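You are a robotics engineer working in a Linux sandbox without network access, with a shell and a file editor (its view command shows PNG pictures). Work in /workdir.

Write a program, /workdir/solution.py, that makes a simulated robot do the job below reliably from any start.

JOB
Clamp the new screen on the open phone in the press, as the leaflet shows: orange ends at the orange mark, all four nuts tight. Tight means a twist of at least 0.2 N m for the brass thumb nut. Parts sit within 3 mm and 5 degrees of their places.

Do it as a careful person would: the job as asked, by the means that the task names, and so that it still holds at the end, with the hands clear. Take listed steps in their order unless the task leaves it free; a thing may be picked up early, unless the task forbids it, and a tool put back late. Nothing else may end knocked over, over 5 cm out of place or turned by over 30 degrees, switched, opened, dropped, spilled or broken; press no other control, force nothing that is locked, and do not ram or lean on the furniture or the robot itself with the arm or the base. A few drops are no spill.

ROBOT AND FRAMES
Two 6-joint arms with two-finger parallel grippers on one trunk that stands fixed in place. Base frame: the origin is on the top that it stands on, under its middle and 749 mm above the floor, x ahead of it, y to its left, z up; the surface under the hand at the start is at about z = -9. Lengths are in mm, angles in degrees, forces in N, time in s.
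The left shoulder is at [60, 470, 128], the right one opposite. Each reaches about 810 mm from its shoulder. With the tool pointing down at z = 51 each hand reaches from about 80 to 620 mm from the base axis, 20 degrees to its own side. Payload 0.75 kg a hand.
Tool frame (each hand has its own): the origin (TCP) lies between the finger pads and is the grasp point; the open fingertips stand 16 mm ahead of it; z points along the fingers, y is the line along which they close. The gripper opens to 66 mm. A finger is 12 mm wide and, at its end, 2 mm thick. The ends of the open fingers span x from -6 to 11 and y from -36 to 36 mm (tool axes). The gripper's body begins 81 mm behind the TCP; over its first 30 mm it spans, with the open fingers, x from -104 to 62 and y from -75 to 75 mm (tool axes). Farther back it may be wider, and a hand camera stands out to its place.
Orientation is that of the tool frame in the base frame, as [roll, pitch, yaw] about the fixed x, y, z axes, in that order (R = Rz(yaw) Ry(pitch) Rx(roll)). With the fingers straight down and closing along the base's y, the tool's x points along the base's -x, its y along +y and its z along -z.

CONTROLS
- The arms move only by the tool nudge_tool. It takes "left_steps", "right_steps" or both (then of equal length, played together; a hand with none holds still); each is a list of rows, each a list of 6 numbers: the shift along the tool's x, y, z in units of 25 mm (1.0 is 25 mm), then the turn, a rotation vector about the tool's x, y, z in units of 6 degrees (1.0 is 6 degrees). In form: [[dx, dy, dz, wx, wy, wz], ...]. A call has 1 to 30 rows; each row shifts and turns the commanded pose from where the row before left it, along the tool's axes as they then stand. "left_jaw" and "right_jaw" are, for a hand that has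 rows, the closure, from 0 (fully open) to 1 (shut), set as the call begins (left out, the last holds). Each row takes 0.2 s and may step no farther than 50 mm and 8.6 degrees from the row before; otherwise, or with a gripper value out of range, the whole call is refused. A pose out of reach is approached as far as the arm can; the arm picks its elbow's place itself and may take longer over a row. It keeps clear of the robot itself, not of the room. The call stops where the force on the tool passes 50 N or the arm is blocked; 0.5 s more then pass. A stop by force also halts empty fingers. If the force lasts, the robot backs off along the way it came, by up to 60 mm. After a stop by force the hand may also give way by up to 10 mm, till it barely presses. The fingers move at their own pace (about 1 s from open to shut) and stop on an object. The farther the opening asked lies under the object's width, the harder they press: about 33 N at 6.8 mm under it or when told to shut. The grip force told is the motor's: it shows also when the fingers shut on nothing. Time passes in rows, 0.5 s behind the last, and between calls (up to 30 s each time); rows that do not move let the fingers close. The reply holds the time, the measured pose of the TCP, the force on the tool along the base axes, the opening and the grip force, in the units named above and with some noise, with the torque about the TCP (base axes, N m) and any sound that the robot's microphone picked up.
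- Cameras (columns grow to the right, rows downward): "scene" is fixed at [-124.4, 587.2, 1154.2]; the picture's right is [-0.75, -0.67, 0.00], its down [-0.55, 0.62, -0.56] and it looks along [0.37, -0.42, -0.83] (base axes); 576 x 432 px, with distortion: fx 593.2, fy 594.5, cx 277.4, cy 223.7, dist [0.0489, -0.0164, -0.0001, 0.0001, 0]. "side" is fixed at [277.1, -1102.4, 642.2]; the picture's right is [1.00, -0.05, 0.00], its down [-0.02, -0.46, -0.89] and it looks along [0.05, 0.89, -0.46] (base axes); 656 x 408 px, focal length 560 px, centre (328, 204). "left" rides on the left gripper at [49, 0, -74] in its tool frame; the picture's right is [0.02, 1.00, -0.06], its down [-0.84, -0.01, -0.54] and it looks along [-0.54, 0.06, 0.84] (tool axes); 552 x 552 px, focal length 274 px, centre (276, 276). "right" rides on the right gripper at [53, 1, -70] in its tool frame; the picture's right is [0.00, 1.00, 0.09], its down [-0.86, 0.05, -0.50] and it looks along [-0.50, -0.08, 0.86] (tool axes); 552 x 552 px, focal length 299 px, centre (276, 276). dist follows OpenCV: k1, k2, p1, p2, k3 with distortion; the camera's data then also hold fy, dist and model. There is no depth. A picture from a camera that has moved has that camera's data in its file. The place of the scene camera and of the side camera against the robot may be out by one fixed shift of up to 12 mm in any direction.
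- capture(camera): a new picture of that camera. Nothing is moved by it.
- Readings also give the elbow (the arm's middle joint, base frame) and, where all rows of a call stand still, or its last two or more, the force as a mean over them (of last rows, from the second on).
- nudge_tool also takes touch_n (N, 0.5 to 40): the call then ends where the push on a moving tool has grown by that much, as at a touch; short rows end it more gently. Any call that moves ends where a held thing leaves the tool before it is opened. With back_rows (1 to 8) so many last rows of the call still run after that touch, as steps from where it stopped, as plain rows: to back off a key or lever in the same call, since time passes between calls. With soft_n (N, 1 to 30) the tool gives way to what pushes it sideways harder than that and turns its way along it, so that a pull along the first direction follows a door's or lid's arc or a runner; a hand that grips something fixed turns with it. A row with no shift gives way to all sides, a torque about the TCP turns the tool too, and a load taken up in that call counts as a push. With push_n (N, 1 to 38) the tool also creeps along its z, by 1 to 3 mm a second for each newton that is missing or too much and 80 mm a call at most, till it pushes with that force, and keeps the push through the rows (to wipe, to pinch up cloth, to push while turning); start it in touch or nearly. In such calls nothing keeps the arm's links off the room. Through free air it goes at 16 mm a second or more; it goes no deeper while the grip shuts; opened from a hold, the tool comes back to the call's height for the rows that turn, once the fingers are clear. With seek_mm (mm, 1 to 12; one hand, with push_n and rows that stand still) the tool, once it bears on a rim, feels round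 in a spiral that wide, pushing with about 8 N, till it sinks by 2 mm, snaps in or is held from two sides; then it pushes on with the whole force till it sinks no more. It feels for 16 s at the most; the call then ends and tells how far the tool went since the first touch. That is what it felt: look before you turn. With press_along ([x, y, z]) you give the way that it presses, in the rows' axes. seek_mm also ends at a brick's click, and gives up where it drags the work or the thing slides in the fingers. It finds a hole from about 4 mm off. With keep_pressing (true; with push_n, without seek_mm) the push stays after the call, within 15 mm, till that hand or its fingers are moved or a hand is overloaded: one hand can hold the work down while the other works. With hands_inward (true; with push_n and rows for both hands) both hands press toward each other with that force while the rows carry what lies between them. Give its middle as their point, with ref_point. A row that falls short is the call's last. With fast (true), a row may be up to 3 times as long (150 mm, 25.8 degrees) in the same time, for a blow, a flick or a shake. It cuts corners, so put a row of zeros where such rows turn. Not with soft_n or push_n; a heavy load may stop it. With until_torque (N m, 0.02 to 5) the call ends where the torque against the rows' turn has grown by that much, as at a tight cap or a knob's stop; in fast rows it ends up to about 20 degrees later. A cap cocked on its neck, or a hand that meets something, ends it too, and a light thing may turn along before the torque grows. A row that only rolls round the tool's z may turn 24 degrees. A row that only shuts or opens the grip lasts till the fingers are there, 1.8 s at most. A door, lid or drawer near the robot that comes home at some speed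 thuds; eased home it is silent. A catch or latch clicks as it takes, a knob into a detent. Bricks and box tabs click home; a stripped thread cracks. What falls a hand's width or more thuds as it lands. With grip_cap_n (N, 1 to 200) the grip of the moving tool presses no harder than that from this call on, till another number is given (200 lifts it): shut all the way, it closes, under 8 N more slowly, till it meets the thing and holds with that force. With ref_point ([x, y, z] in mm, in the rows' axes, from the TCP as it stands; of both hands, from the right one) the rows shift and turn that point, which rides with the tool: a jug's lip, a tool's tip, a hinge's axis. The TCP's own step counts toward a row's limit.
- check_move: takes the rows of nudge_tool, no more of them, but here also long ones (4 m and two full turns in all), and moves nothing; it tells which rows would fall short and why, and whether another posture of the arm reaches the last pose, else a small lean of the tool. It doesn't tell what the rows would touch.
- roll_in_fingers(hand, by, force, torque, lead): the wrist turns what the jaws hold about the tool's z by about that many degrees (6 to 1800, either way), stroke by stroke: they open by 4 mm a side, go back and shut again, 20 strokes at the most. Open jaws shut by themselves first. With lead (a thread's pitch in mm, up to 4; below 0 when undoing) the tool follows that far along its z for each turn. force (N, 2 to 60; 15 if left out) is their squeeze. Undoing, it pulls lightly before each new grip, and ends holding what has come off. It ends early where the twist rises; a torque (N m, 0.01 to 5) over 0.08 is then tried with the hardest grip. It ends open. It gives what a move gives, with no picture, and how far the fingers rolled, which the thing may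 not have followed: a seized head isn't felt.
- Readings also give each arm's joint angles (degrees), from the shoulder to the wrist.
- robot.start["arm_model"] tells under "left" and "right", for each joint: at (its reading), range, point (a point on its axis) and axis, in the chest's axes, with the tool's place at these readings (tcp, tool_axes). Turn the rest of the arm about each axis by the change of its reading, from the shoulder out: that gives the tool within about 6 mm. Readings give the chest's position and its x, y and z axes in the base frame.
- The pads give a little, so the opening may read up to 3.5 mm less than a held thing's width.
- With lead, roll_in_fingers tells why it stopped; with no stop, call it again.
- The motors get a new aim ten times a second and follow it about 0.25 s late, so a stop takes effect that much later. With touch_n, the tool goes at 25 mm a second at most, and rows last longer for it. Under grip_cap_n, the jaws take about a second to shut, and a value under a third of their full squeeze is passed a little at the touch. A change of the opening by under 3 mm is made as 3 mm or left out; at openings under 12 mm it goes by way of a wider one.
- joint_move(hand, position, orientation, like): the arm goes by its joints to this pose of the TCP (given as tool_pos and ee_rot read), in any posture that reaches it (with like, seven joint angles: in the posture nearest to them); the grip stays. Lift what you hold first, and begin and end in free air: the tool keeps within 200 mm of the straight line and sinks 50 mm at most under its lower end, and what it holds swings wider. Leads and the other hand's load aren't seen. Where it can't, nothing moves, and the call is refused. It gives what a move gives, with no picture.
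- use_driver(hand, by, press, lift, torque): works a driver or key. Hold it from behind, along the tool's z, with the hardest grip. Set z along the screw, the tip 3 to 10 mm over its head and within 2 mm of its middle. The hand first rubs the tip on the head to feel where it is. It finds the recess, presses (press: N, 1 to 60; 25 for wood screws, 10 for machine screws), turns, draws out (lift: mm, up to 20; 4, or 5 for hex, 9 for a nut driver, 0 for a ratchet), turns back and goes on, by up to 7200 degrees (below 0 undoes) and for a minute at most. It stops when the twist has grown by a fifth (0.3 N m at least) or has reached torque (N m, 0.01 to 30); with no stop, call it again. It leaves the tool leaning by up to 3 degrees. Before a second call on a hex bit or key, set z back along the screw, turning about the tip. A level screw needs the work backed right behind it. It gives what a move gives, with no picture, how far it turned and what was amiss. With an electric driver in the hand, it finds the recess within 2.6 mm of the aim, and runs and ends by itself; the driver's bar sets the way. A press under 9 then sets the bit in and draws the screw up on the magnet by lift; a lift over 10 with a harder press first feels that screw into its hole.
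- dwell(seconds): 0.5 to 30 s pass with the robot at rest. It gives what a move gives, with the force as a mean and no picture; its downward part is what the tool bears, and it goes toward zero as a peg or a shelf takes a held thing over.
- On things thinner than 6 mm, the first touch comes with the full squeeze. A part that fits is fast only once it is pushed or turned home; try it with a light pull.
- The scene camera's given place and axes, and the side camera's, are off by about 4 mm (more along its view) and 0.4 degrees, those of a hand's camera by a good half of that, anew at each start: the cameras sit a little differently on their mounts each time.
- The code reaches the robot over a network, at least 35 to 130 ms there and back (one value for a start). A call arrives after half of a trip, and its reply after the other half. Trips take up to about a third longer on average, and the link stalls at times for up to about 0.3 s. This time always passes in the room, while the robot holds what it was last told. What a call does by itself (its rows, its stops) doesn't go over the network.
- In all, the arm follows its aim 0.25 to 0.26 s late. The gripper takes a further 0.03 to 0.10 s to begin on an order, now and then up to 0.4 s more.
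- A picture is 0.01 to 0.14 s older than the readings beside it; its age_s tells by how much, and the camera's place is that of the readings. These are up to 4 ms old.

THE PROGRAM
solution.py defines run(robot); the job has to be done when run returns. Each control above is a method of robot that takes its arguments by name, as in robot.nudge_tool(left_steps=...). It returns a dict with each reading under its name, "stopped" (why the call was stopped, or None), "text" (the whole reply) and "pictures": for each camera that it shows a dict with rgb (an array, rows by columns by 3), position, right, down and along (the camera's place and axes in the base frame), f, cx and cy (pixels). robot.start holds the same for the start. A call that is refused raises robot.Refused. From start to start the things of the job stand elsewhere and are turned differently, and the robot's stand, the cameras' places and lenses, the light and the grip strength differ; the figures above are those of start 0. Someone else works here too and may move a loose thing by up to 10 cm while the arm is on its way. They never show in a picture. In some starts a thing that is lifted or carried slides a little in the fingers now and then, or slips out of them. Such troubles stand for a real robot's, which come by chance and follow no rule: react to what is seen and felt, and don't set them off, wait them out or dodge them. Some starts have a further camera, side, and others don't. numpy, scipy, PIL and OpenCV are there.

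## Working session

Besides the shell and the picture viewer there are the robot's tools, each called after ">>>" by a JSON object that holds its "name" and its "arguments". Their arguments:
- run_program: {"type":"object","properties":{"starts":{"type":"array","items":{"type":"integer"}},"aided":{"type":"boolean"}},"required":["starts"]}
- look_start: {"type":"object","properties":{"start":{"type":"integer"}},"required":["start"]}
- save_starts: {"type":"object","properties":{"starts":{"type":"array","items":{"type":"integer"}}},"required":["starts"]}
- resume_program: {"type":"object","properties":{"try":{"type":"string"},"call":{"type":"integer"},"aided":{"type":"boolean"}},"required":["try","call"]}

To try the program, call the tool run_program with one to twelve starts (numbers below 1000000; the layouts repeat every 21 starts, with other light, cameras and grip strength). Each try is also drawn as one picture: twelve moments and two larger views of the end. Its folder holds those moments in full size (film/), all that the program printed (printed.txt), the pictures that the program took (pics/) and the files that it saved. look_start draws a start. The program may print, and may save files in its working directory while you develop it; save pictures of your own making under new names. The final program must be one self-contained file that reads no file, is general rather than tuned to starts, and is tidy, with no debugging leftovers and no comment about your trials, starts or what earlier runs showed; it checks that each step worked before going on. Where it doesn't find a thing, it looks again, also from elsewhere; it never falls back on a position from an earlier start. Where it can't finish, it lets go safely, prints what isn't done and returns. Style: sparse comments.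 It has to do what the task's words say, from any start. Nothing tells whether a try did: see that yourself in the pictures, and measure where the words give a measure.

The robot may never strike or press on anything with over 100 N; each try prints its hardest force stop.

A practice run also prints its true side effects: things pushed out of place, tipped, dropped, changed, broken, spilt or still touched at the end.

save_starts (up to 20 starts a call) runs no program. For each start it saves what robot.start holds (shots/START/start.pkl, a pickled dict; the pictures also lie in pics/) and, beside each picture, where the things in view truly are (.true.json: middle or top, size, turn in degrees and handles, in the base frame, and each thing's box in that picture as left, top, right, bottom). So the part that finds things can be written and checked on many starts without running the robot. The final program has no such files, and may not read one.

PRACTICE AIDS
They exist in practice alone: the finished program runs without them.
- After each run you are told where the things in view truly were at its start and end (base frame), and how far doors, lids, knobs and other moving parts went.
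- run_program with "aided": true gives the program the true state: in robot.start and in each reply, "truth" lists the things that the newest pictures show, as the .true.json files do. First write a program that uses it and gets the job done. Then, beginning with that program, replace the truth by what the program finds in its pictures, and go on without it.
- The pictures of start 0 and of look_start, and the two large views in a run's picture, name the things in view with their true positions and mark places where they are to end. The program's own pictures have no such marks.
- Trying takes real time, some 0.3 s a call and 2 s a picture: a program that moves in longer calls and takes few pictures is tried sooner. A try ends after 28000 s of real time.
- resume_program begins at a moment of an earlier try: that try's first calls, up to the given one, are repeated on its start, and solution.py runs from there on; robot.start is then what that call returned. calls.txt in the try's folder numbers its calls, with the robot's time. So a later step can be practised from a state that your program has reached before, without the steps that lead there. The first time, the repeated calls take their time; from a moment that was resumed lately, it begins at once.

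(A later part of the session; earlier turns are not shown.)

```bash
cd /workdir && cat src/c_kin.py src/d_view.py
```

```text
# ---------------------------------------------------------------- arm kinematics

UPPER_ARM, FOREARM, HAND = np.array([59.55, 0.0, 300.0]), 300.05, 199.7
LOW = np.array([-170, -100, 24, -170, -100, -171.0])
HIGH = np.array([170, 68, 176, 170, 123, 171.0])
TOOL_AXES = np.array([[0, 0, 1], [0, 1, 0], [-1, 0, 0.0]])
POINT_DOWN = np.diag([-1.0, 1, -1])


def tool_down(p, yaw, pitch=0.0):
    """Fingers down, the camera looking toward yaw; pitch leans the fingers that way too."""
    return pose(p, rot(Z * yaw) @ rot(-Y * pitch) @ POINT_DOWN)


class Chain:
    def __init__(self, shoulder, sign):
        self.shoulder, self.sign = np.array(shoulder, float), sign

    def frames(self, q):
        """The tool pose, and a point and the direction of each joint's axis."""
        s, R, p = self.sign, np.eye(3), self.shoulder
        points, axes = [], []
        links = [0 * X, UPPER_ARM, FOREARM * X, 0 * X, 0 * X, HAND * X]
        for axis, angle, link in zip([s * Z, Y, Y, s * X, Y, s * X], q - 90 * np.eye(6)[2], links):
            points.append(p)
            axes.append(R @ axis)
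            R = R @ rot(axis * angle)
            p = p + R @ link
        return pose(p, R @ TOOL_AXES), np.array(points), np.array(axes)

    def forward(self, q):
        return self.frames(q)[0]

    def inverse(self, T):
        w = T[:3, 3] - HAND * T[:3, 2] - self.shoulder
        upper, bend = norm(UPPER_ARM), np.arctan2(UPPER_ARM[0], UPPER_ARM[2])
        c = (w @ w - upper ** 2 - FOREARM ** 2) / (2 * upper * FOREARM)
        elbow = np.arccos(np.clip(c, -1, 1))
        waist = np.arctan2(w[1], w[0])
        lean = np.arctan2(norm(w[:2]), w[2]) - np.arctan2(FOREARM * np.sin(elbow), upper + FOREARM * np.cos(elbow))
        M = (rot(Z * waist / DEG) @ rot(Y * ((lean + elbow) / DEG - 90))).T @ T[:3, :3] @ TOOL_AXES.T
        wrist = np.arctan2(M[1, 0], -M[2, 0]), np.arccos(np.clip(M[0, 0], -1, 1)), np.arctan2(M[0, 1], M[0, 2])
        s = self.sign
        return np.degrees([s * waist, lean - bend, elbow + bend, s * wrist[0], wrist[1], s * wrist[2]])


# ---------------------------------------------------------------- fitting shapes to pictures

def sample(image, uv):
    uv = np.ascontiguousarray(uv, np.float32)
    return cv2.remap(image, uv, None, cv2.INTER_LINEAR, borderMode=cv2.BORDER_CONSTANT)


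class Fit:
    """A pose, the share of its edges that were found, that share on its worst side, and how many were in view."""

    def __init__(self, T, score=0.0, worst=0.0, count=0, info=None):
        self.T, self.score, self.worst, self.count, self.rating = T, score, worst, count, 0.0
        self.info = np.zeros((6, 6)) if info is None else info


class View:
    """One picture. T is the camera's pose; `free` masks out what the hand covers."""

    def __init__(self, picture):
        self.rgb = np.ascontiguousarray(picture["rgb"], np.uint8)
        self.f = np.array([picture["f"], picture.get("fy", picture["f"])], float)
        self.c = np.array([picture["cx"], picture["cy"]], float) - 0.5
        self.k = np.array(picture.get("dist", [0, 0]), float)[:2]
        u, _, vt = np.linalg.svd(np.array([picture[k] for k in ("right", "down", "along")]).T)
        self.T = pose(picture["position"], u @ vt)
        self.free = np.zeros(self.rgb.shape[:2], np.float32)
        self.free[3:-3, 3:-3] = 1
        self.masks = {}
        self.smooth = cv2.GaussianBlur(self.rgb.astype(np.float32), (0, 0), 0.8)
        soft = cv2.GaussianBlur(np.log(self.rgb.astype(np.float32) + 30), (0, 0), 0.8)
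        self.gx = cv2.Scharr(soft, cv2.CV_32F, 1, 0, scale=1 / 32)
        self.gy = cv2.Scharr(soft, cv2.CV_32F, 0, 1, scale=1 / 32)
        self.grain = max(0.018, 3.5 * float(np.median(norm(self.gx[::4, ::4], axis=2))))

    def pixels(self, cam_pts):
        xy = cam_pts[..., :2] / np.maximum(cam_pts[..., 2:], 1.0)
        r2 = np.minimum((xy * xy).sum(-1, keepdims=True), 1.5)
        return xy * (1 + self.k[0] * r2 + self.k[1] * r2 * r2) * self.f + self.c

    def project(self, pts):
        return self.pixels(apply(inv(self.T), pts))

    def sees(self, pts):
        return sample(self.free, self.project(pts)[None])[0] > 0.9

    def cover(self, shape, T):
        for solid in shape.solids:
            hull = cv2.convexHull(self.project(apply(T, solid)).clip(-9000, 9000).astype(np.int32))
            cv2.fillConvexPoly(self.free, hull, 0)
            cv2.polylines(self.free, [hull], True, 0, 7)

    def strength(self, uv, normal):
        """Edge strength across the normal, and its worth between 0 and 1."""
        gx, gy = sample(self.gx, uv), sample(self.gy, uv)
        nx, ny = normal[..., :1], normal[..., 1:]
        across = ((gx * nx + gy * ny) ** 2).sum(-1)
        along = ((gx * ny - gy * nx) ** 2).sum(-1)
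        return np.sqrt(across), across / (across + 4 * along + self.grain ** 2) * sample(self.free, uv)

    def edges(self, shape, T, scale, others=()):
        """Visible edge points (part frame, scaled), their pixels, normals and weights."""
        eye = apply(inv(T), self.T[:3, 3]) / scale
        pts, tangent, weight = shape.samples(eye)
        keep = (weight > 0) & self.sees(apply(T, pts * scale))
        keep[keep] = ~shape.hides(eye, pts[keep])
        for other, at in others:
            local = apply(inv(at) @ T, pts[keep] * scale) / scale
            keep[keep] = ~other.hides(apply(inv(at), self.T[:3, 3]) / scale, local)
        pts, tangent, weight = pts[keep] * scale, tangent[keep], weight[keep]
        M = inv(self.T) @ T
        uv = self.pixels(apply(M, pts))
        along = unit(self.pixels(apply(M, pts + 0.1 * tangent)) - uv)
        return pts, uv, along[:, ::-1] * [1, -1], weight

    def peaks(self, uv, normal, reach):
        steps = np.arange(-reach - 1, reach + 1.1, 1.0)
        size, worth = self.strength(uv[:, None] + normal[:, None] * steps[:, None], normal[:, None])
        a, b, c = size[:, :-2], size[:, 1:-1], size[:, 2:]
        top = (b >= a) & (b > c)
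        offset = steps[1:-1] + np.where(top, 0.5 * (a - c) / np.minimum(a - 2 * b + c, -1e-9), 0)
        rival = cv2.dilate(b, np.ones((1, 9), np.uint8)) + 1e-9
        return offset, worth[:, 1:-1] * top * np.sqrt(b / rival)

    def search(self, shape, T, scale, shift, turns=(0,), step=1.5, others=(), count=3):
        """Slide the shape level and turn it; the poses whose edges match best."""
        grid = np.arange(-shift, shift + 0.01, step)
        grid = level(np.stack(np.meshgrid(grid, grid), -1).reshape(-1, 2), 0)
        found = []
        for turn in turns:
            at = turned(T, turn)
            pts, _, normal, weight = self.edges(shape, at, scale, others)
            if len(pts) < 8:
                continue
            some = np.linspace(0, len(pts) - 1, min(len(pts), 120)).astype(int)
            uv = self.project(apply(at, pts[some]) + grid[:, None])
            worth = self.strength(uv, normal[None, some].astype(np.float32))[1]
            score = worth @ weight[some] / weight[some].sum()
            found += [(score[i], pose(grid[i]) @ at) for i in np.argsort(-score)[:4 * count]]
        best = []
        for _, at in sorted(found, key=lambda item: -item[0]):
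            if all(norm(untwist(inv(other) @ at) * [1, 1, 1, 0, 0, 0.3]) > 2 * step for other in best):
                best.append(at)
            if len(best) == count:
                break
        return best


def fit_shape(views, shape, T, scale, sigma, blur=4.0, others=(), prior=None, pivot=None):
    """Pull the shape onto the pictures' edges.

    sigma is how far the pose may be from `prior`, along and about the axes of `pivot`.
    """
    prior = T if prior is None else prior
    pivot = pose(prior[:3, 3]) if pivot is None else pivot
    into, stiff = inv(pivot) @ prior, np.diag(np.array(sigma, float) ** -2)
    d, finest = untwist(inv(pivot) @ T @ inv(into)), 0.9 if len(views) == 1 else 1.3
    while True:
        seen = [(view, *view.edges(shape, pivot @ twist(d) @ into, scale, others)) for view in views]
        seen = [(*item, *item[0].peaks(*item[2:4], np.ceil(2.5 * blur))) for item in seen if len(item[1]) >= 8]
        if not seen:
            return Fit(T)
        for _ in range(4):
            D, info, pull, sides = twist(d), np.zeros((6, 6)), np.zeros(6), np.zeros((2, 4))
            for view, pts, uv, normal, weight, offset, worth in seen:
                cam, lever = inv(view.T) @ pivot, apply(into, pts) @ D[:3, :3].T
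                q = apply(cam, lever + D[:3, 3])
                gap = offset - ((view.pixels(q) - uv) * normal).sum(1)[:, None]
                like = worth * np.exp(-0.5 * (gap / blur) ** 2)
                total = like.sum(1) + 1e-9
                g = normal * view.f / q[:, 2:]
                g = np.c_[g, -(g * q[:, :2]).sum(1) / q[:, 2]] @ cam[:3, :3]
                J = np.c_[g, np.cross(lever, g) * DEG]
                w = weight * total / (total + 0.25) / (2.0 * blur) ** 2
                info += J.T @ (J * w[:, None])
                pull += J.T @ (w * (like * gap).sum(1) / total)
                side = shape.side_of(pts)
                sides += [np.bincount(side, weight * like.max(1), 4), np.bincount(side, weight, 4)]
            d += np.linalg.solve(info + stiff, pull - stiff @ d)
        if blur <= finest:
            score = sides[0].sum() / sides[1].sum()
            return Fit(pivot @ twist(d) @ into, score, ((sides[0] + 2 * score) / (sides[1] + 2)).min(), sides[1].sum(), info)
        blur = max(finest, blur * 0.6)
```

```bash
cd /workdir && cat src/e_arm.py src/f_world.py
```

```text
# ---------------------------------------------------------------- one arm

OPEN = 66.0
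FRONT = 430.0  # the hand roams freely only this side of the leaflet


class Trouble(Exception):
    pass


class Arm:
    """Moves the true tool pose, making up for joint offsets, sag and friction."""

    def __init__(self, robot, side):
        self.robot, self.side = robot, side
        self.sign = 1 if side == "right" else -1
        shoulder = np.add(robot.start["arm_model"][side]["point"][1], np.round(robot.start["chest position"]))
        self.chain = Chain(shoulder, self.sign)
        self.errors = np.zeros(18)  # joint offsets, flex under weight, camera mount, shoulder
        self.slack = np.array([[0, 1.0, 0.65, 0, 0, 0], [0.35, 0.65, 0.5, 0.1, 0.25, 0.35]]).T
        self.slack_cov = np.tile(np.diag([0.3, 0.15]) ** 2, (6, 1, 1))
        self.read(robot.start)
        self.aim = None
        self.sigma = np.repeat([1.0, 2.5, 0.4, 2.5, 0.25, 4.0], 3)
        self.find_mount(View(robot.start["pictures"][side]))

    def read(self, reply):
        self.reply = reply
        self.width = reply[self.side + "_gripper_width"]
        q = np.delete(np.array(reply[self.side + "_joint angles"], float), 2)
        R = Rotation.from_euler("xyz", reply[self.side + "_ee_rot"], degrees=True).as_matrix()
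        T = self.chain.forward(q)
        gap = np.r_[reply[self.side + "_tool_pos"] - T[:3, 3], rotvec(R @ T[:3, :3].T)]
        J = self.jacobian(q)
        self.q = q + np.linalg.solve(J.T @ J + np.eye(6), J.T @ gap)

    def jacobian(self, q, point=None):
        T, points, axes = self.chain.frames(q)
        return np.c_[np.cross(axes, (T[:3, 3] if point is None else point) - points) * DEG, axes].T

    def loads(self, q):
        """How much the arm's weight pulls on each joint, as a share of the usual."""
        T, points, axes = self.chain.frames(q)
        mass = [0.4 * points[2] + 0.6 * points[3]] * 2 + [points[3]] + [T[:3, 3]] * 3
        return (np.cross(mass - points, -Z) * axes).sum(1) / [1, 350, 300, 200, 200, 1]

    def error_map(self, q):
        return np.c_[np.eye(6), self.loads(q)[:, None] * np.eye(3)[[0, 0, 1, 2, 2, 2]]]

    def tool(self, q=None):
        q = self.q if q is None else q
        return pose(self.errors[15:]) @ self.chain.forward(q + self.error_map(q) @ self.errors[:9])

    def camera(self, q=None):
        return self.tool(q) @ self.mount @ twist(self.errors[9:15])

    def joints(self, T):
        q = self.chain.inverse(pose(-self.errors[15:]) @ T)
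        return q - self.error_map(q - self.errors[:6]) @ self.errors[:9]

    def margin(self, T):
        """Degrees left to the nearest joint limit; below zero the pose is out of reach."""
        q = self.joints(T)
        return min((q - LOW).min(), (HIGH - q).min())

    def sag(self, q):
        return self.slack[:, 0] + [0, 1.0, 0.65, 0, 0, 0] * (self.loads(q) - 1) + [0, 0, 0, 0.5, 1.0, 0] * self.loads(q)

    def call(self, name, **args):
        self.read(getattr(self.robot, name)(**args))
        if self.reply["stopped"] or "short" in self.reply["text"]:
            self.aim = None
            raise Trouble(f"the {self.side} arm stopped ({self.reply['stopped'] or 'out of reach'})")

    def jump(self, q):
        """Joint move to an absolute aim."""
        aim = np.clip(q - self.sag(q), LOW - 1.5, HIGH + 1.5)
        T = self.chain.forward(aim)
        self.aim = aim
        try:
            self.call("joint_move", hand=self.side, position=T[:3, 3].tolist(), like=np.insert(aim, 2, 0).tolist(),
                      orientation=Rotation.from_matrix(T[:3, :3]).as_euler("xyz", degrees=True).tolist())
        except self.robot.Refused as refusal:
            self.aim = None
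            raise Trouble(f"the {self.side} arm finds no way ({refusal})")

    def send(self, aims, **extra):
        """Play a list of joint aims as rows."""
        rows, T = [], self.chain.forward(self.aim)
        for aim in aims:
            aim = np.clip(aim, LOW - 1.5, HIGH + 1.5)
            step = untwist(inv(T) @ self.chain.forward(aim))
            pieces = int(max(norm(step[:3]) / 45, norm(step[3:]) / 8)) + 1
            for k in range(1, pieces + 1):
                after = self.chain.forward(self.aim + (aim - self.aim) * k / pieces)
                rows.append((untwist(inv(T) @ after) / [25, 25, 25, 6, 6, 6]).tolist())
                T = after
            self.aim = aim
        for first in range(0, len(rows), 30):
            self.call("nudge_tool", **{self.side + "_steps": rows[first:first + 30]}, **extra)

    def follow(self, path, rest=1, learn=True):
        """Lead the joints along a path, each aimed ahead by the width of its friction."""
        if self.aim is None:
            self.jump(self.q)
        start, last, way, run, aims = self.q, self.q, np.zeros(6), np.zeros(6), []
        needed = np.abs(np.array(path) - start).max(0) > [0.02, 0.02, 0.03, 0.04, 0.04, 0.1]
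        for q in path:
            new_way = np.where(np.abs(q - last) > 0.004, np.sign(q - last), way) * needed
            run = np.where(new_way == way, run, 0) + np.abs(q - last)
            way, last = new_way, q
            if not aims:
                aims.append(start - self.sag(start) + 0.8 * way * self.slack[:, 1])
            aims.append(q - self.sag(q) + way * self.slack[:, 1])
        self.send(aims + aims[-1:] * rest)
        if learn:
            self.learn(start, way, run)

    def learn(self, start, way, run):
        lag = self.q - self.aim - self.sag(self.q) + way * self.slack[:, 1]
        drift = min(0.2, 0.01 * np.abs(self.q - start).max()) + 0.015
        for j in range(6):
            self.slack_cov[j] += np.diag([drift, 0.4 * drift]) ** 2
            moved = abs(self.q[j] - start[j]) > 0.07
            if way[j] and (moved or (lag[j] * way[j] < 0 and run[j] > 0.04)):
                h = np.array([1, -way[j]])
                gain = self.slack_cov[j] @ h / (h @ self.slack_cov[j] @ h + 0.05 ** 2)
                self.slack[j] += gain * np.clip(lag[j], -0.6, 0.6)
                self.slack_cov[j] -= np.outer(gain, h @ self.slack_cov[j])
        self.slack[:, 1] = self.slack[:, 1].clip(0, 1.6)

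    def within_reach(self, T):
        """The pose, with the fingers leaning away from the shoulder if that is needed to get there."""
        across = np.cross(unit((T[:3, 3] - self.chain.shoulder) * [1, 1, 0]), Z)
        for lean in range(25):
            leaning = pose(T[:3, 3], rot(across * lean) @ T[:3, :3])
            if self.joints(leaning)[2] > LOW[2] + 0.5:
                break
        return leaning

    def nearby(self, T, q):
        """Joint angles for T that keep the wrist's roll close to that in q."""
        new = self.joints(T)
        new[5] = np.clip(q[5] + wrap(new[5] - q[5]), LOW[5], HIGH[5])
        return new

    def line(self, start, end, step, detour=None):
        """Joint angles that take the tool along a straight line, or the detour of it."""
        a, b = self.tool(start), self.tool(end)
        n = int(max(norm((b - a)[:3, 3]), 3 * np.abs(end - start).max()) / step) + 1
        path = []
        for share in np.arange(1, n) / n:
            q = start + share * (end - start)
            between, R = a + share * (b - a), self.tool(q)[:3, :3]
            R = rot(np.cross(R[:, 2], unit(between[:3, 2])) / DEG) @ R
            p = detour(between[:3, 3]) if detour else between[:3, 3]
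            path.append(np.r_[self.joints(pose(p, R))[:5], q[5]])
        return path + [end]

    def glide(self, T, step=12.0, **options):
        self.follow(self.line(self.q, self.nearby(T, self.q), step), **options)

    def travel(self, T, floor, step=25.0):
        """Go anywhere: above floor(point), clear of the robot, and straight in and out beside the leaflet."""
        def detour(p):
            p = np.array([min(p[0], FRONT), p[1], p[2]])
            for centre, radius in ((self.chain.shoulder, 225), (0 * Z, 190)):
                out = (p - centre) * [1, 1, 0]
                p += unit(out) * max(0, radius - norm(out))
            return np.r_[p[:2], max(p[2], floor(p))]

        if self.margin(T) < -1:
            raise Trouble(f"the {self.side} arm does not reach that far")
        ends = self.q, self.joints(T)
        gates = [self.nearby(self.within_reach(pose(detour(self.tool(q)[:3, 3]), self.tool(q)[:3, :3])), q) for q in ends]
        self.follow(self.line(ends[0], gates[0], step) + self.line(*gates, step, detour) + self.line(gates[1], ends[1], step))

    def settle(self, T, tolerance=0.4, tries=4):
        for _ in range(tries):
            here = self.tool()
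            miss = (T[:3, 3] - here[:3, 3]) * [1, 1, 0.5]
            if norm(miss) < tolerance and norm(rotvec(T @ inv(here))) < tolerance:
                break
            self.glide(T)

    def play(self, rows, **extra):
        if self.aim is None:
            self.jump(self.q)
        self.call("nudge_tool", **{self.side + "_steps": rows}, **extra)

    def jaws(self, width, squeeze=200, rows=4):
        """Move the fingers, with the joints eased so that the hand stays where it is."""
        if self.aim is None:
            self.jump(self.q)
        closure = float(np.clip(1 - width / OPEN, 0, 1))
        self.send([self.q - self.sag(self.q)] * rows, grip_cap_n=squeeze, **{self.side + "_jaw": closure})

    def roll(self, angle, step=24.0, rest=0):
        """Turn about the fingers' axis alone; clockwise from above is positive."""
        n = int(abs(angle) / step) + 1
        self.play([[0, 0, 0, 0, 0, float(angle / n / 6)]] * n + [[0] * 6] * rest)
        self.aim = self.aim + np.eye(6)[5] * self.sign * angle

    def rolled(self):
        return self.sign * self.q[5]

    def look(self, reply=None):
        view = View((reply or self.robot.capture(camera=self.side))["pictures"][self.side])
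        view.arm, view.q, view.T = self, self.q, self.camera()
        view.cover(finger_shape(self.width), self.tool())
        return view

    def find_mount(self, view):
        """Where the camera sits on the hand, from the open fingers in its picture."""
        self.mount = view.T = inv(self.chain.forward(self.q)) @ view.T
        fingers = finger_shape(self.width)
        sight = pose(R=self.mount[:3, :3])
        starts = [sight @ pose(p) @ inv(sight) for p in itertools.product((-3, 0, 3), repeat=3)]
        best = max((view.fit(fingers, T, 1, [2.5, 2.5, 2.5, 0.2, 0.2, 0.2], 4, prior=np.eye(4)) for T in starts),
                   key=lambda fit: fit.score)
        if best.score > 0.6:
            self.mount = inv(best.T) @ self.mount
            self.sigma[9:12] = 0.5


# ---------------------------------------------------------------- calibration

class Spot:
    """Where a part lies flat: x, y, height over the table (unscaled) and yaw."""

    def __init__(self, x, y, lift, yaw, doubt=0.05):
        self.value = np.array([x, y, lift, yaw], float)
        self.prior, self.sigma = self.value.copy(), np.array([30, 30, doubt, 30])


class Sighting:
    """A part's pose against a hand camera. Of a rough one, distance and tilt count for little."""

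    def __init__(self, spot, view, fit, rough=False):
        self.spot, self.arm, self.q = spot, view.arm, view.q
        self.seen, self.scale = inv(view.T) @ fit.T, fit.scale
        noise = np.diag([0.25, 0.25, 0.25, 0.15 + 5 * rough, 0.15 + 5 * rough, 0.15]) ** 2
        ray = unit(inv(self.seen)[:3, 3])
        noise[:3, :3] += rough * np.outer(ray, ray) * 30 ** 2
        self.info = np.linalg.solve(np.eye(6) + fit.info @ noise, fit.info)


class World:
    """Solves for the arms' errors, the table's height, the kit's size and the spots together."""

    def __init__(self, arms):
        self.arms, self.sightings = arms, []
        self.table, self.scale = -5.0, 1.0

    def pose(self, spot):
        x, y, lift, yaw = spot.value
        return pose([x, y, self.table + lift * self.scale], yaw=yaw)

    def residual(self, sighting):
        """A sighting's miss, and its change with the arm's errors, table and scale, and the spot."""
        arm, camera = sighting.arm, sighting.arm.camera(sighting.q)
        seen = camera @ pose(sighting.seen[:3, 3] * self.scale / sighting.scale, sighting.seen[:3, :3])
        ray, spread = seen[:3, 3] - camera[:3, 3], arm.error_map(sighting.q)
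        J = np.zeros((6, 24))
        J[:, :9] = -arm.jacobian(sighting.q + spread @ arm.errors[:9], seen[:3, 3]) @ spread
        J[:3, 9:12] = J[3:, 12:15] = -camera[:3, :3]
        J[:3, 12:15] = -np.cross(camera[:3, :3].T, ray).T * DEG
        J[:3, 15:18] = -np.eye(3)
        J[:3, 19] = Z * sighting.spot.value[2] - ray / self.scale
        J[2, 18] = J[0, 20] = J[1, 21] = J[5, 23] = 1
        J[2, 22] = self.scale
        return untwist(inv(seen) @ self.pose(sighting.spot)), np.kron(np.eye(2), seen[:3, :3].T) @ J

    def solve(self, rounds=4):
        spots = list(dict.fromkeys(s.spot for s in self.sightings))
        prior = np.concatenate([np.zeros(36), [-5, 1]] + [s.prior for s in spots])
        sigma = np.concatenate([a.sigma for a in self.arms] + [[8, 0.06]] + [s.sigma for s in spots])
        for left in range(rounds, 0, -1):
            x = np.concatenate([a.errors for a in self.arms] + [[self.table, self.scale]] + [s.value for s in spots])
            H, g = np.diag(sigma ** -2), (x - prior) / sigma ** 2
            for s in self.sightings:
                r, J = self.residual(s)
                at = np.r_[18 * self.arms.index(s.arm) + np.arange(18), 36, 37, 38 + 4 * spots.index(s.spot) + np.arange(4)]
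                s.misfit = r @ s.info @ r
                JW = J.T @ s.info / (1 + s.misfit / (10 * 6 ** max(0, left - 2)))
                H[np.ix_(at, at)] += JW @ J
                g[at] += JW @ r
            x -= np.linalg.solve(H, g)
            self.arms[0].errors, self.arms[1].errors, (self.table, self.scale) = x[:18], x[18:36], x[36:38]
            for spot, value in zip(spots, x[38:].reshape(-1, 4)):
                spot.value = value
        self.cov = np.linalg.inv(H)
```

```bash
cd /workdir && cat src/g_find.py src/h_plan.py
```

```text
# ---------------------------------------------------------------- finding parts

BENCH = np.array([[-40, -400], [720, 560.0]])
COLOURS = {  # hue, its spread, range of saturation, range of value
    "red": (3, 16, 0.5, 1, 0.25, 1), "orange": (22, 20, 0.4, 1, 0.35, 1), "brass": (48, 26, 0.3, 1, 0.2, 1),
    "green": (150, 32, 0.27, 1, 0.15, 1), "blue": (217, 14, 0.48, 1, 0.15, 1), "board": (138, 32, 0.14, 1, 0.15, 0.8),
    "grey": (0, 180, 0, 0.27, 0.33, 1), "plain": (0, 180, 0, 0.22, 0.3, 1), "black": (0, 180, 0, 0.35, 0, 0.48)}


def paint_mask(view, colour):
    if colour not in view.masks:
        h, s, v = cv2.split(cv2.cvtColor((view.smooth + 4) / 259.1, cv2.COLOR_RGB2HSV))
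        hue, spread, s0, s1, v0, v1 = COLOURS[colour]
        match = (np.abs(wrap(h - hue)) <= spread) & (s >= s0) & (s <= s1) & (v >= v0) & (v <= v1)
        if colour == "brass":
            match |= (v > 0.9) & (s < 0.4)
        if colour == "plain":
            match &= (view.gx ** 2 + view.gy ** 2).sum(2) < view.grain ** 2
        view.masks[colour] = match * view.free
    return view.masks[colour]


def paint_share(views, kind, T, scale):
    """How well the part's patches show their colours; T may be a stack of poses."""
    grid, shares = np.array(list(itertools.product(np.linspace(-0.5, 0.5, 7), np.linspace(-0.5, 0.5, 4), [0]))), []
    for colour, length, width, x, y in kind.paint:
        pts = apply(T.reshape(-1, 4, 4), (grid * [length, width, 0] + [x, y, kind.face]) * scale)
        match = seen = 0
        for view in views:
            uv = view.project(pts)
            match, seen = match + sample(paint_mask(view, colour), uv).sum(1), seen + sample(view.free, uv).sum(1)
        shares.append((match + 0.6) / (seen + 1))
    return np.mean(shares, 0).reshape(T.shape[:-2])


def rate(views, kind, fit, scale):
    fit.rating = (0.6 * fit.score + 0.4 * fit.worst) * (0.15 + 0.85 * paint_share(views, kind, fit.T, scale))
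    return fit


def best_of(fits, T=None):
    return max(fits, key=lambda fit: fit.rating, default=Fit(T))


def propose(view, kind, z, scale, count):
    """Likely poses of a part standing at height z, from its outline and colour as seen from above."""
    cell = 4.0 if kind is PRESS else 2.5
    eye = view.T[:3, 3]
    low, high = np.maximum(BENCH[0], eye[:2] - 480), np.minimum(BENCH[1], eye[:2] + 480)
    xs, ys = (np.arange(a, b, cell * scale) for a, b in zip(low, high))
    grid = np.stack(np.meshgrid(xs, ys, [z + kind.face * scale]), -1)[:, :, 0]
    uv = view.project(grid)
    seen = (sample(view.free, uv) > 0.9) & (norm(grid - eye, axis=2) < 540) & ((grid - eye) @ view.T[:3, 2] > 20)
    paint = sample(paint_mask(view, kind.paint[0][0]), uv) * seen
    if paint.sum() < 10:
        return []
    image = cv2.GaussianBlur(np.log(sample(view.smooth, uv) + 30), (0, 0), 0.7)
    g = cv2.Scharr(image, -1, 1, 0, scale=1 / 32) + 1j * cv2.Scharr(image, -1, 0, 1, scale=1 / 32)
    field = (g * g).sum(2) / ((np.abs(g) ** 2).sum(2) + 0.05 ** 2) * cv2.erode(seen.astype(np.uint8), None)
    field = np.dstack([field.real, field.imag]).astype(np.float32)
    half = int(norm(kind.size[:2]) / 2 / cell) + 4
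    patch = np.stack(np.meshgrid(*[np.arange(-half, half + 1) * cell] * 2), -1)
    radius = kind.size[0] / 2 if kind is NUT else 4.0
    yaws = [0] if kind is NUT else np.linspace(0, 180, half, endpoint=False)
    scores = []
    for yaw in yaws:
        local = patch @ rot(Z * yaw)[:2, :2]
        q = np.abs(local) - kind.size[:2] / 2 + radius
        out = np.maximum(q, 0) + 1e-3 * (q == q.max(2, keepdims=True))
        depth = (norm(out, axis=2) + np.minimum(q.max(2), 0) - radius) / cell
        normal = (unit(out * np.sign(local)) @ [1, 1j]) * np.exp(1j * yaw * DEG)
        rim, inside, ring = (a / a.sum() for a in (np.exp(-depth ** 2), depth < -0.5, np.abs(depth - 3) < 1))
        edge = rim * normal ** 2
        edges = cv2.filter2D(field[..., 0], -1, edge.real) + cv2.filter2D(field[..., 1], -1, edge.imag)
        filled = cv2.filter2D(paint, -1, inside)
        scores.append(filled * (edges + 0.5 * (filled - cv2.filter2D(paint, -1, ring))))
    best, turn = np.max(scores, 0), np.argmax(scores, 0)
    rows, cols = np.nonzero((best > 0.15) & (best == cv2.dilate(best, np.ones((11, 11), np.uint8))))
    order = np.argsort(-best[rows, cols])[:count]
    return [pose([xs[c], ys[r], z], yaw=yaws[turn[r, c]]) for r, c in zip(rows[order], cols[order])]


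def examine(view, kind, T, scale, shift=6.0, turn=6, others=(), loose=1.0):
    """The best fit of a part lying near pose T; `loose` frees its height and tilt."""
    round_ = kind is NUT and abs(T[2, 2]) > 0.9
    sigma = [5, 5, 2 * loose, loose, loose, 0.1 if round_ else 4]
    turns = [0] if round_ else range(-turn, turn + 1, 3)
    starts = view.search(kind.shape, T, scale, shift, turns, max(1.0, shift / 15), others, 1 + int(shift / 6))
    return best_of([rate([view], kind, fit_shape([view], kind.shape, at, scale, sigma, 4, others), scale) for at in starts], T)


def share_in_view(view, kind, T, scale):
    grid = np.array(list(itertools.product(*[np.linspace(-0.5, 0.5, 5)] * 2)))
    return view.sees(apply(T, level(grid * kind.size[:2], kind.face) * scale)).mean()


def scan(view, kind, z, scale, loose=1.0):
    """Fits of all that looks like this kind of part lying flat in a picture."""
    found = []
    for T in propose(view, kind, z, scale, len(SEATS.get(kind, [])) + 2):
        turns = (0, 90) if kind is BED else (0, 180) if kind.period == 360 else (0,)
        for way in (turned(T, turn) for turn in turns):
            if share_in_view(view, kind, way, scale) > 0.55 and (kind is PRESS or paint_share([view], kind, way, scale) > 0.45):
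                found.append(examine(view, kind, way, scale, 9 if kind in (NEST, PRESS) else 3, 15 if kind is NEST else 3, (), loose))
    return [fit for fit in found if fit.rating > 0.25]


def support(views, kind, T, scale):
    """How well all the pictures that should show a part at T agree with it."""
    total, weights = 0.0, 0.25
    for view in views:
        distance, share = norm(view.T[:3, 3] - T[:3, 3]), share_in_view(view, kind, T, scale)
        if distance < 520 and share > 0.7:
            weight = share * min(1, (380 / distance) ** 2)
            total += weight * examine(view, kind, T, scale, 5, 0).rating
            weights += weight
    return total / weights


def agreement(views, kind, poses, scale, blur):
    """A quick rating of many poses at once, against blurred edges."""
    rows = kind.shape.rows[np.linspace(0, len(kind.shape.rows) - 1, 90).astype(int)].astype(np.float32)
    pts, tangent, n1, n2, weight = np.split(rows, [3, 6, 9, 12], axis=1)
    found = seen = 1e-6
    for view in views:
        g = view.gx + 1j * view.gy
        field = (g * g).sum(2) / ((np.abs(g) ** 2).sum(2) + view.grain ** 2) * view.free * max(1, 0.6 * blur)
        field = cv2.GaussianBlur(np.dstack([field.real, field.imag, view.free]).astype(np.float32), (0, 0), blur)
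        M = (inv(view.T) @ poses).astype(np.float32)
        q, t = apply(M, pts * scale), tangent @ M[:, :3, :3].swapaxes(1, 2)
        dx, dy = (t[..., k] * q[..., 2] - q[..., k] * t[..., 2] for k in (0, 1))
        eye = -unit(M[:, None, :3, 3] @ M[:, :3, :3])[:, 0]
        facing = weight[:, 0] * (np.maximum(eye @ n1.T, eye @ n2.T) > 0.1)
        cos, sin, free = cv2.split(sample(field, view.pixels(q)))
        found += (facing * ((cos * (dy * dy - dx * dx) - 2 * sin * dx * dy) / (dx * dx + dy * dy + 1e-6)).clip(0, 1)).sum(1)
        seen += (facing * (0.4 + 0.6 * free)).sum(1)
    return found / (seen + 5) * paint_share(views, kind, poses, scale) ** 2


def hunt(views, kind, guess, scale, table, others=()):
    """Find a part near a guess, however it may have come to lie."""
    random, n = np.random.default_rng(0), 30000
    middle, corners = pose(Z * kind.size[2] * scale / 2), kind.corners(scale)

    def spins(sigma):
        return Rotation.from_rotvec(random.normal(size=(len(sigma), 3)) * sigma, degrees=True).as_matrix()

    spread, tilted = np.exp(random.uniform(1.8, 4, (n, 1))), random.random((n, 1)) < 0.6
    poses = np.tile(np.eye(4), (n, 1, 1))
    upright = spins(tilted * [18, 18, 0]) @ spins(spread * Z * (1 + 9 * (random.random((n, 1)) < 0.3))) @ rot(Z * yaw_of(guess))
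    poses[:, :3, :3] = upright @ random.choice([np.eye(3)] + [facing_up(face) for face in kind.faces], n)
    lifts = np.where(tilted[:, 0], random.uniform(0, 1, n) ** 2 * 60, random.choice([0, 0, RIBS, DECK, 44, 53], n))
    poses[:, 2, 3] = table + lifts * scale - apply(poses @ inv(middle), corners)[..., 2].min(1)
    poses[:, :2, 3] = (guess @ middle)[:2, 3] + random.normal(size=(n, 2)) * spread
    scores = agreement(views, kind, poses @ inv(middle), scale, 8)
    for keep, size in zip(np.geomspace(500, 40, 12).astype(int), np.geomspace(7, 1.2, 12)):
        poses = np.repeat(poses[np.argsort(-scores)[:keep]], 24, 0)
        step = size * random.uniform(0.3, 1, (len(poses), 1)) * (np.arange(len(poses)) % 24 > 0)[:, None]
        poses[:, :3, 3] += random.normal(size=(len(poses), 3)) * step
        poses[:, :3, :3] = poses[:, :3, :3] @ spins(step * 90 / np.sqrt(kind.size @ kind.size - kind.size ** 2))
        scores = agreement(views, kind, poses @ inv(middle), scale, size + 1).reshape(-1, 24)
        poses, scores = poses[24 * np.arange(keep) + scores.argmax(1)], scores.max(1)
    starts = []
    for T in poses[np.argsort(-scores)] @ inv(middle):
        if all(np.abs(apply(T, corners) - apply(other, corners)).max() > 6 for other in starts):
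            starts.append(T)
    return best_of([rate(views, kind, fit_shape(views, kind.shape, T, scale, [5] * 6, 4, others), scale) for T in starts[:16]])


def footprint_gap(kind, T, scale, pts):
    """Level distance of points from a part's outline; below zero they are inside."""
    q = np.abs(apply(inv(pose(T[:3, 3], yaw=yaw_of(T))), pts)[..., :2]) - kind.size[:2] * scale / 2
    return norm(np.maximum(q, 0), axis=-1) + np.minimum(q.max(-1), 0)


# ---------------------------------------------------------------- choosing grips

PITCHES = (0, 8, -8, 15, -15, 22, -22, 30, -30)
LEAFLET_X, LEAFLET_SLOPE = 470.0, 0.7
HOVER = STUD_TOP + 14


class Part:
    def __init__(self, kind, T):
        self.kind, self.T = kind, T
        self.seat = None
        self.failed = []


class Way:
    """An arm, its grip (the tool's pose in the part's frame) and the pose to bring the part to."""

    def __init__(self, cost=np.inf, arm=None, grip=None, width=0.0, goal=None, key=None):
        self.cost, self.arm, self.grip, self.width, self.goal, self.key = cost, arm, grip, width, goal, key


def hand_points(opening):
    """Points on the fingers and under the gripper's body, in the tool frame."""
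    pts = []
    for up, across, out in itertools.product(np.linspace(0, 1, 16), np.linspace(0, 1, 6), (0, 0.5, 1)):
        pts.append([-5 - 15 * up + across * (16 + 32 * up), opening / 2 + out * (2 + 21 * up), 15.5 - 75 * up])
    pts += itertools.product(range(-30, 31, 15), range(0, 76, 15), [-75])
    pts += itertools.product(range(-105, 76, 15), (0, 15, 30), [-78])
    pts += itertools.product((40, 55, 70), (0, 20), [-62])
    return np.vstack([pts, np.multiply(pts, [1, -1, 1])])


def opening_for(width):
    return min(OPEN, width + 14)


class Planner:
    def __init__(self, world, things):
        self.world, self.things, self.scale = world, things, world.scale
        self.known = {}

    def grip(self, part, yaw, pitch):
        T = tool_down(0 * Z, yaw, pitch) @ pose([-2, 0, -10.5])
        tips = part.kind.tips * self.scale
        if abs(part.T[2, 3] - self.world.table - part.kind.lift * self.scale) > 3:
            tips[2] = max(tips[2], 0.5)
        return pose(tips - Z * apply(T, [[-2, 0, 14.8], [9, 0, 14.8]])[:, 2].min()) @ T

    def stance(self, arm, T, rise, opening, part):
        """The cost of having the tool at T and rising from there."""
        key = (arm, part, T.round(1).tobytes(), opening)
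            margin = min(arm.margin(T), arm.margin(raised(T, rise)))
            self.known[key] = np.inf if margin < 0.4 else max(0, 12 - margin) + self.crowding(arm, T, opening, part)

    def crowding(self, arm, T, opening, part):
        body, pts = apply(T, -140 * Z)[:2], apply(T, hand_points(opening))
        out = body - arm.chain.shoulder[:2]
        gap = min([thing.kind.shape.distance(apply(inv(thing.T), pts) / self.scale) for thing in self.things
                   if thing is not part and norm((thing.T - T)[:2, 3]) < 230], default=99)
        beyond = (pts[:, 0] - LEAFLET_SLOPE * (pts[:, 2] - self.world.table)).max() - max(LEAFLET_X, T[0, 3] + 10)
        return (3 * max(0, 178 + 30 * abs(unit(out) @ T[:2, 1]) - norm(out)) + 0.5 * max(0, 160 - norm(body))
                + 0.4 * max(0, beyond) + 4 * np.clip(4 - gap, 0, 10))

    def landing(self, arm, part, goal, grip, width):
        T = goal @ grip
        if part.kind is NUT and goal[2, 3] > self.world.table + 30:
            lean = tilt_of(arm.within_reach(T) @ pose(R=POINT_DOWN))
            T = arm.within_reach(T)
            if lean > 6.5 or arm.sign * arm.joints(T)[5] > 20:
                return np.inf
            outward = unit((goal - self.things[0].T)[:2, 3])
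            return 4 * lean + 3 + 3 * outward @ T[:2, 0] + self.stance(arm, T, 0, width + 10, part)
        rise = max(40, self.world.table + HOVER * self.scale - goal[2, 3])
        return self.stance(arm, T, rise, min(OPEN, width + 7), part)

    def best_way(self, part, goal):
        best, kind = Way(), part.kind
        for pitch, arm, (yaw, width) in itertools.product(PITCHES, self.world.arms, kind.grips.items()):
            cost = abs(pitch) + sum(20 * (arm, yaw, pitch).__eq__(key) + 5 * (arm, pitch).__eq__(key[::2]) for key in part.failed)
            if cost >= best.cost:
                continue
            grip, width = self.grip(part, yaw, pitch), width * self.scale
            cost += self.stance(arm, part.T @ grip, 50, opening_for(width), part)
            for turn in range(0, 360, kind.period):
                if cost < best.cost:
                    total = cost + self.landing(arm, part, goal @ pose(yaw=turn), grip, width)
                    if total < best.cost:
                        best = Way(total, arm, grip, width, goal @ pose(yaw=turn), (arm, yaw, pitch))
        return best

    def free_spots(self, part, keep_off):
        """Places on the table with room round them, the roomiest first."""
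        grid = level(list(itertools.product(range(160, 411, 15), range(-200, 401, 15))), self.world.table)
        gaps = [footprint_gap(thing.kind, thing.T, self.scale, grid) for thing in self.things if thing is not part]
        gaps += [norm(grid[:, :2] - p[:2], axis=1) - 115 for p in keep_off]
        gaps += [norm(grid[:, :2] - arm.chain.shoulder[:2], axis=1) - 190 for arm in self.world.arms]
        room, spots = np.min(gaps, 0) - norm(part.kind.size[:2]) / 2, []
        for i in np.argsort(-room):
            if room[i] > 12 and all(norm(grid[i] - spot) > 50 for spot in spots):
                spots.append(grid[i])
        return spots

    def best_stopover(self, part, goal, keep_off):
        """The way to a free spot from which the part can be taken on to its goal."""
        best, start, failed = Way(), part.T, part.failed
        for spot, yaw in itertools.product(self.free_spots(part, keep_off), range(0, part.kind.period, 90)):
            if best.cost < 8:
                break
            first = self.best_way(part, pose(spot, yaw=yaw))
            if first.cost < best.cost - 5:
                part.T, part.failed = first.goal, []
                first.cost += self.best_way(part, goal).cost
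                part.T, part.failed = start, failed
                best = min(best, first, key=lambda way: way.cost)
        return best
```

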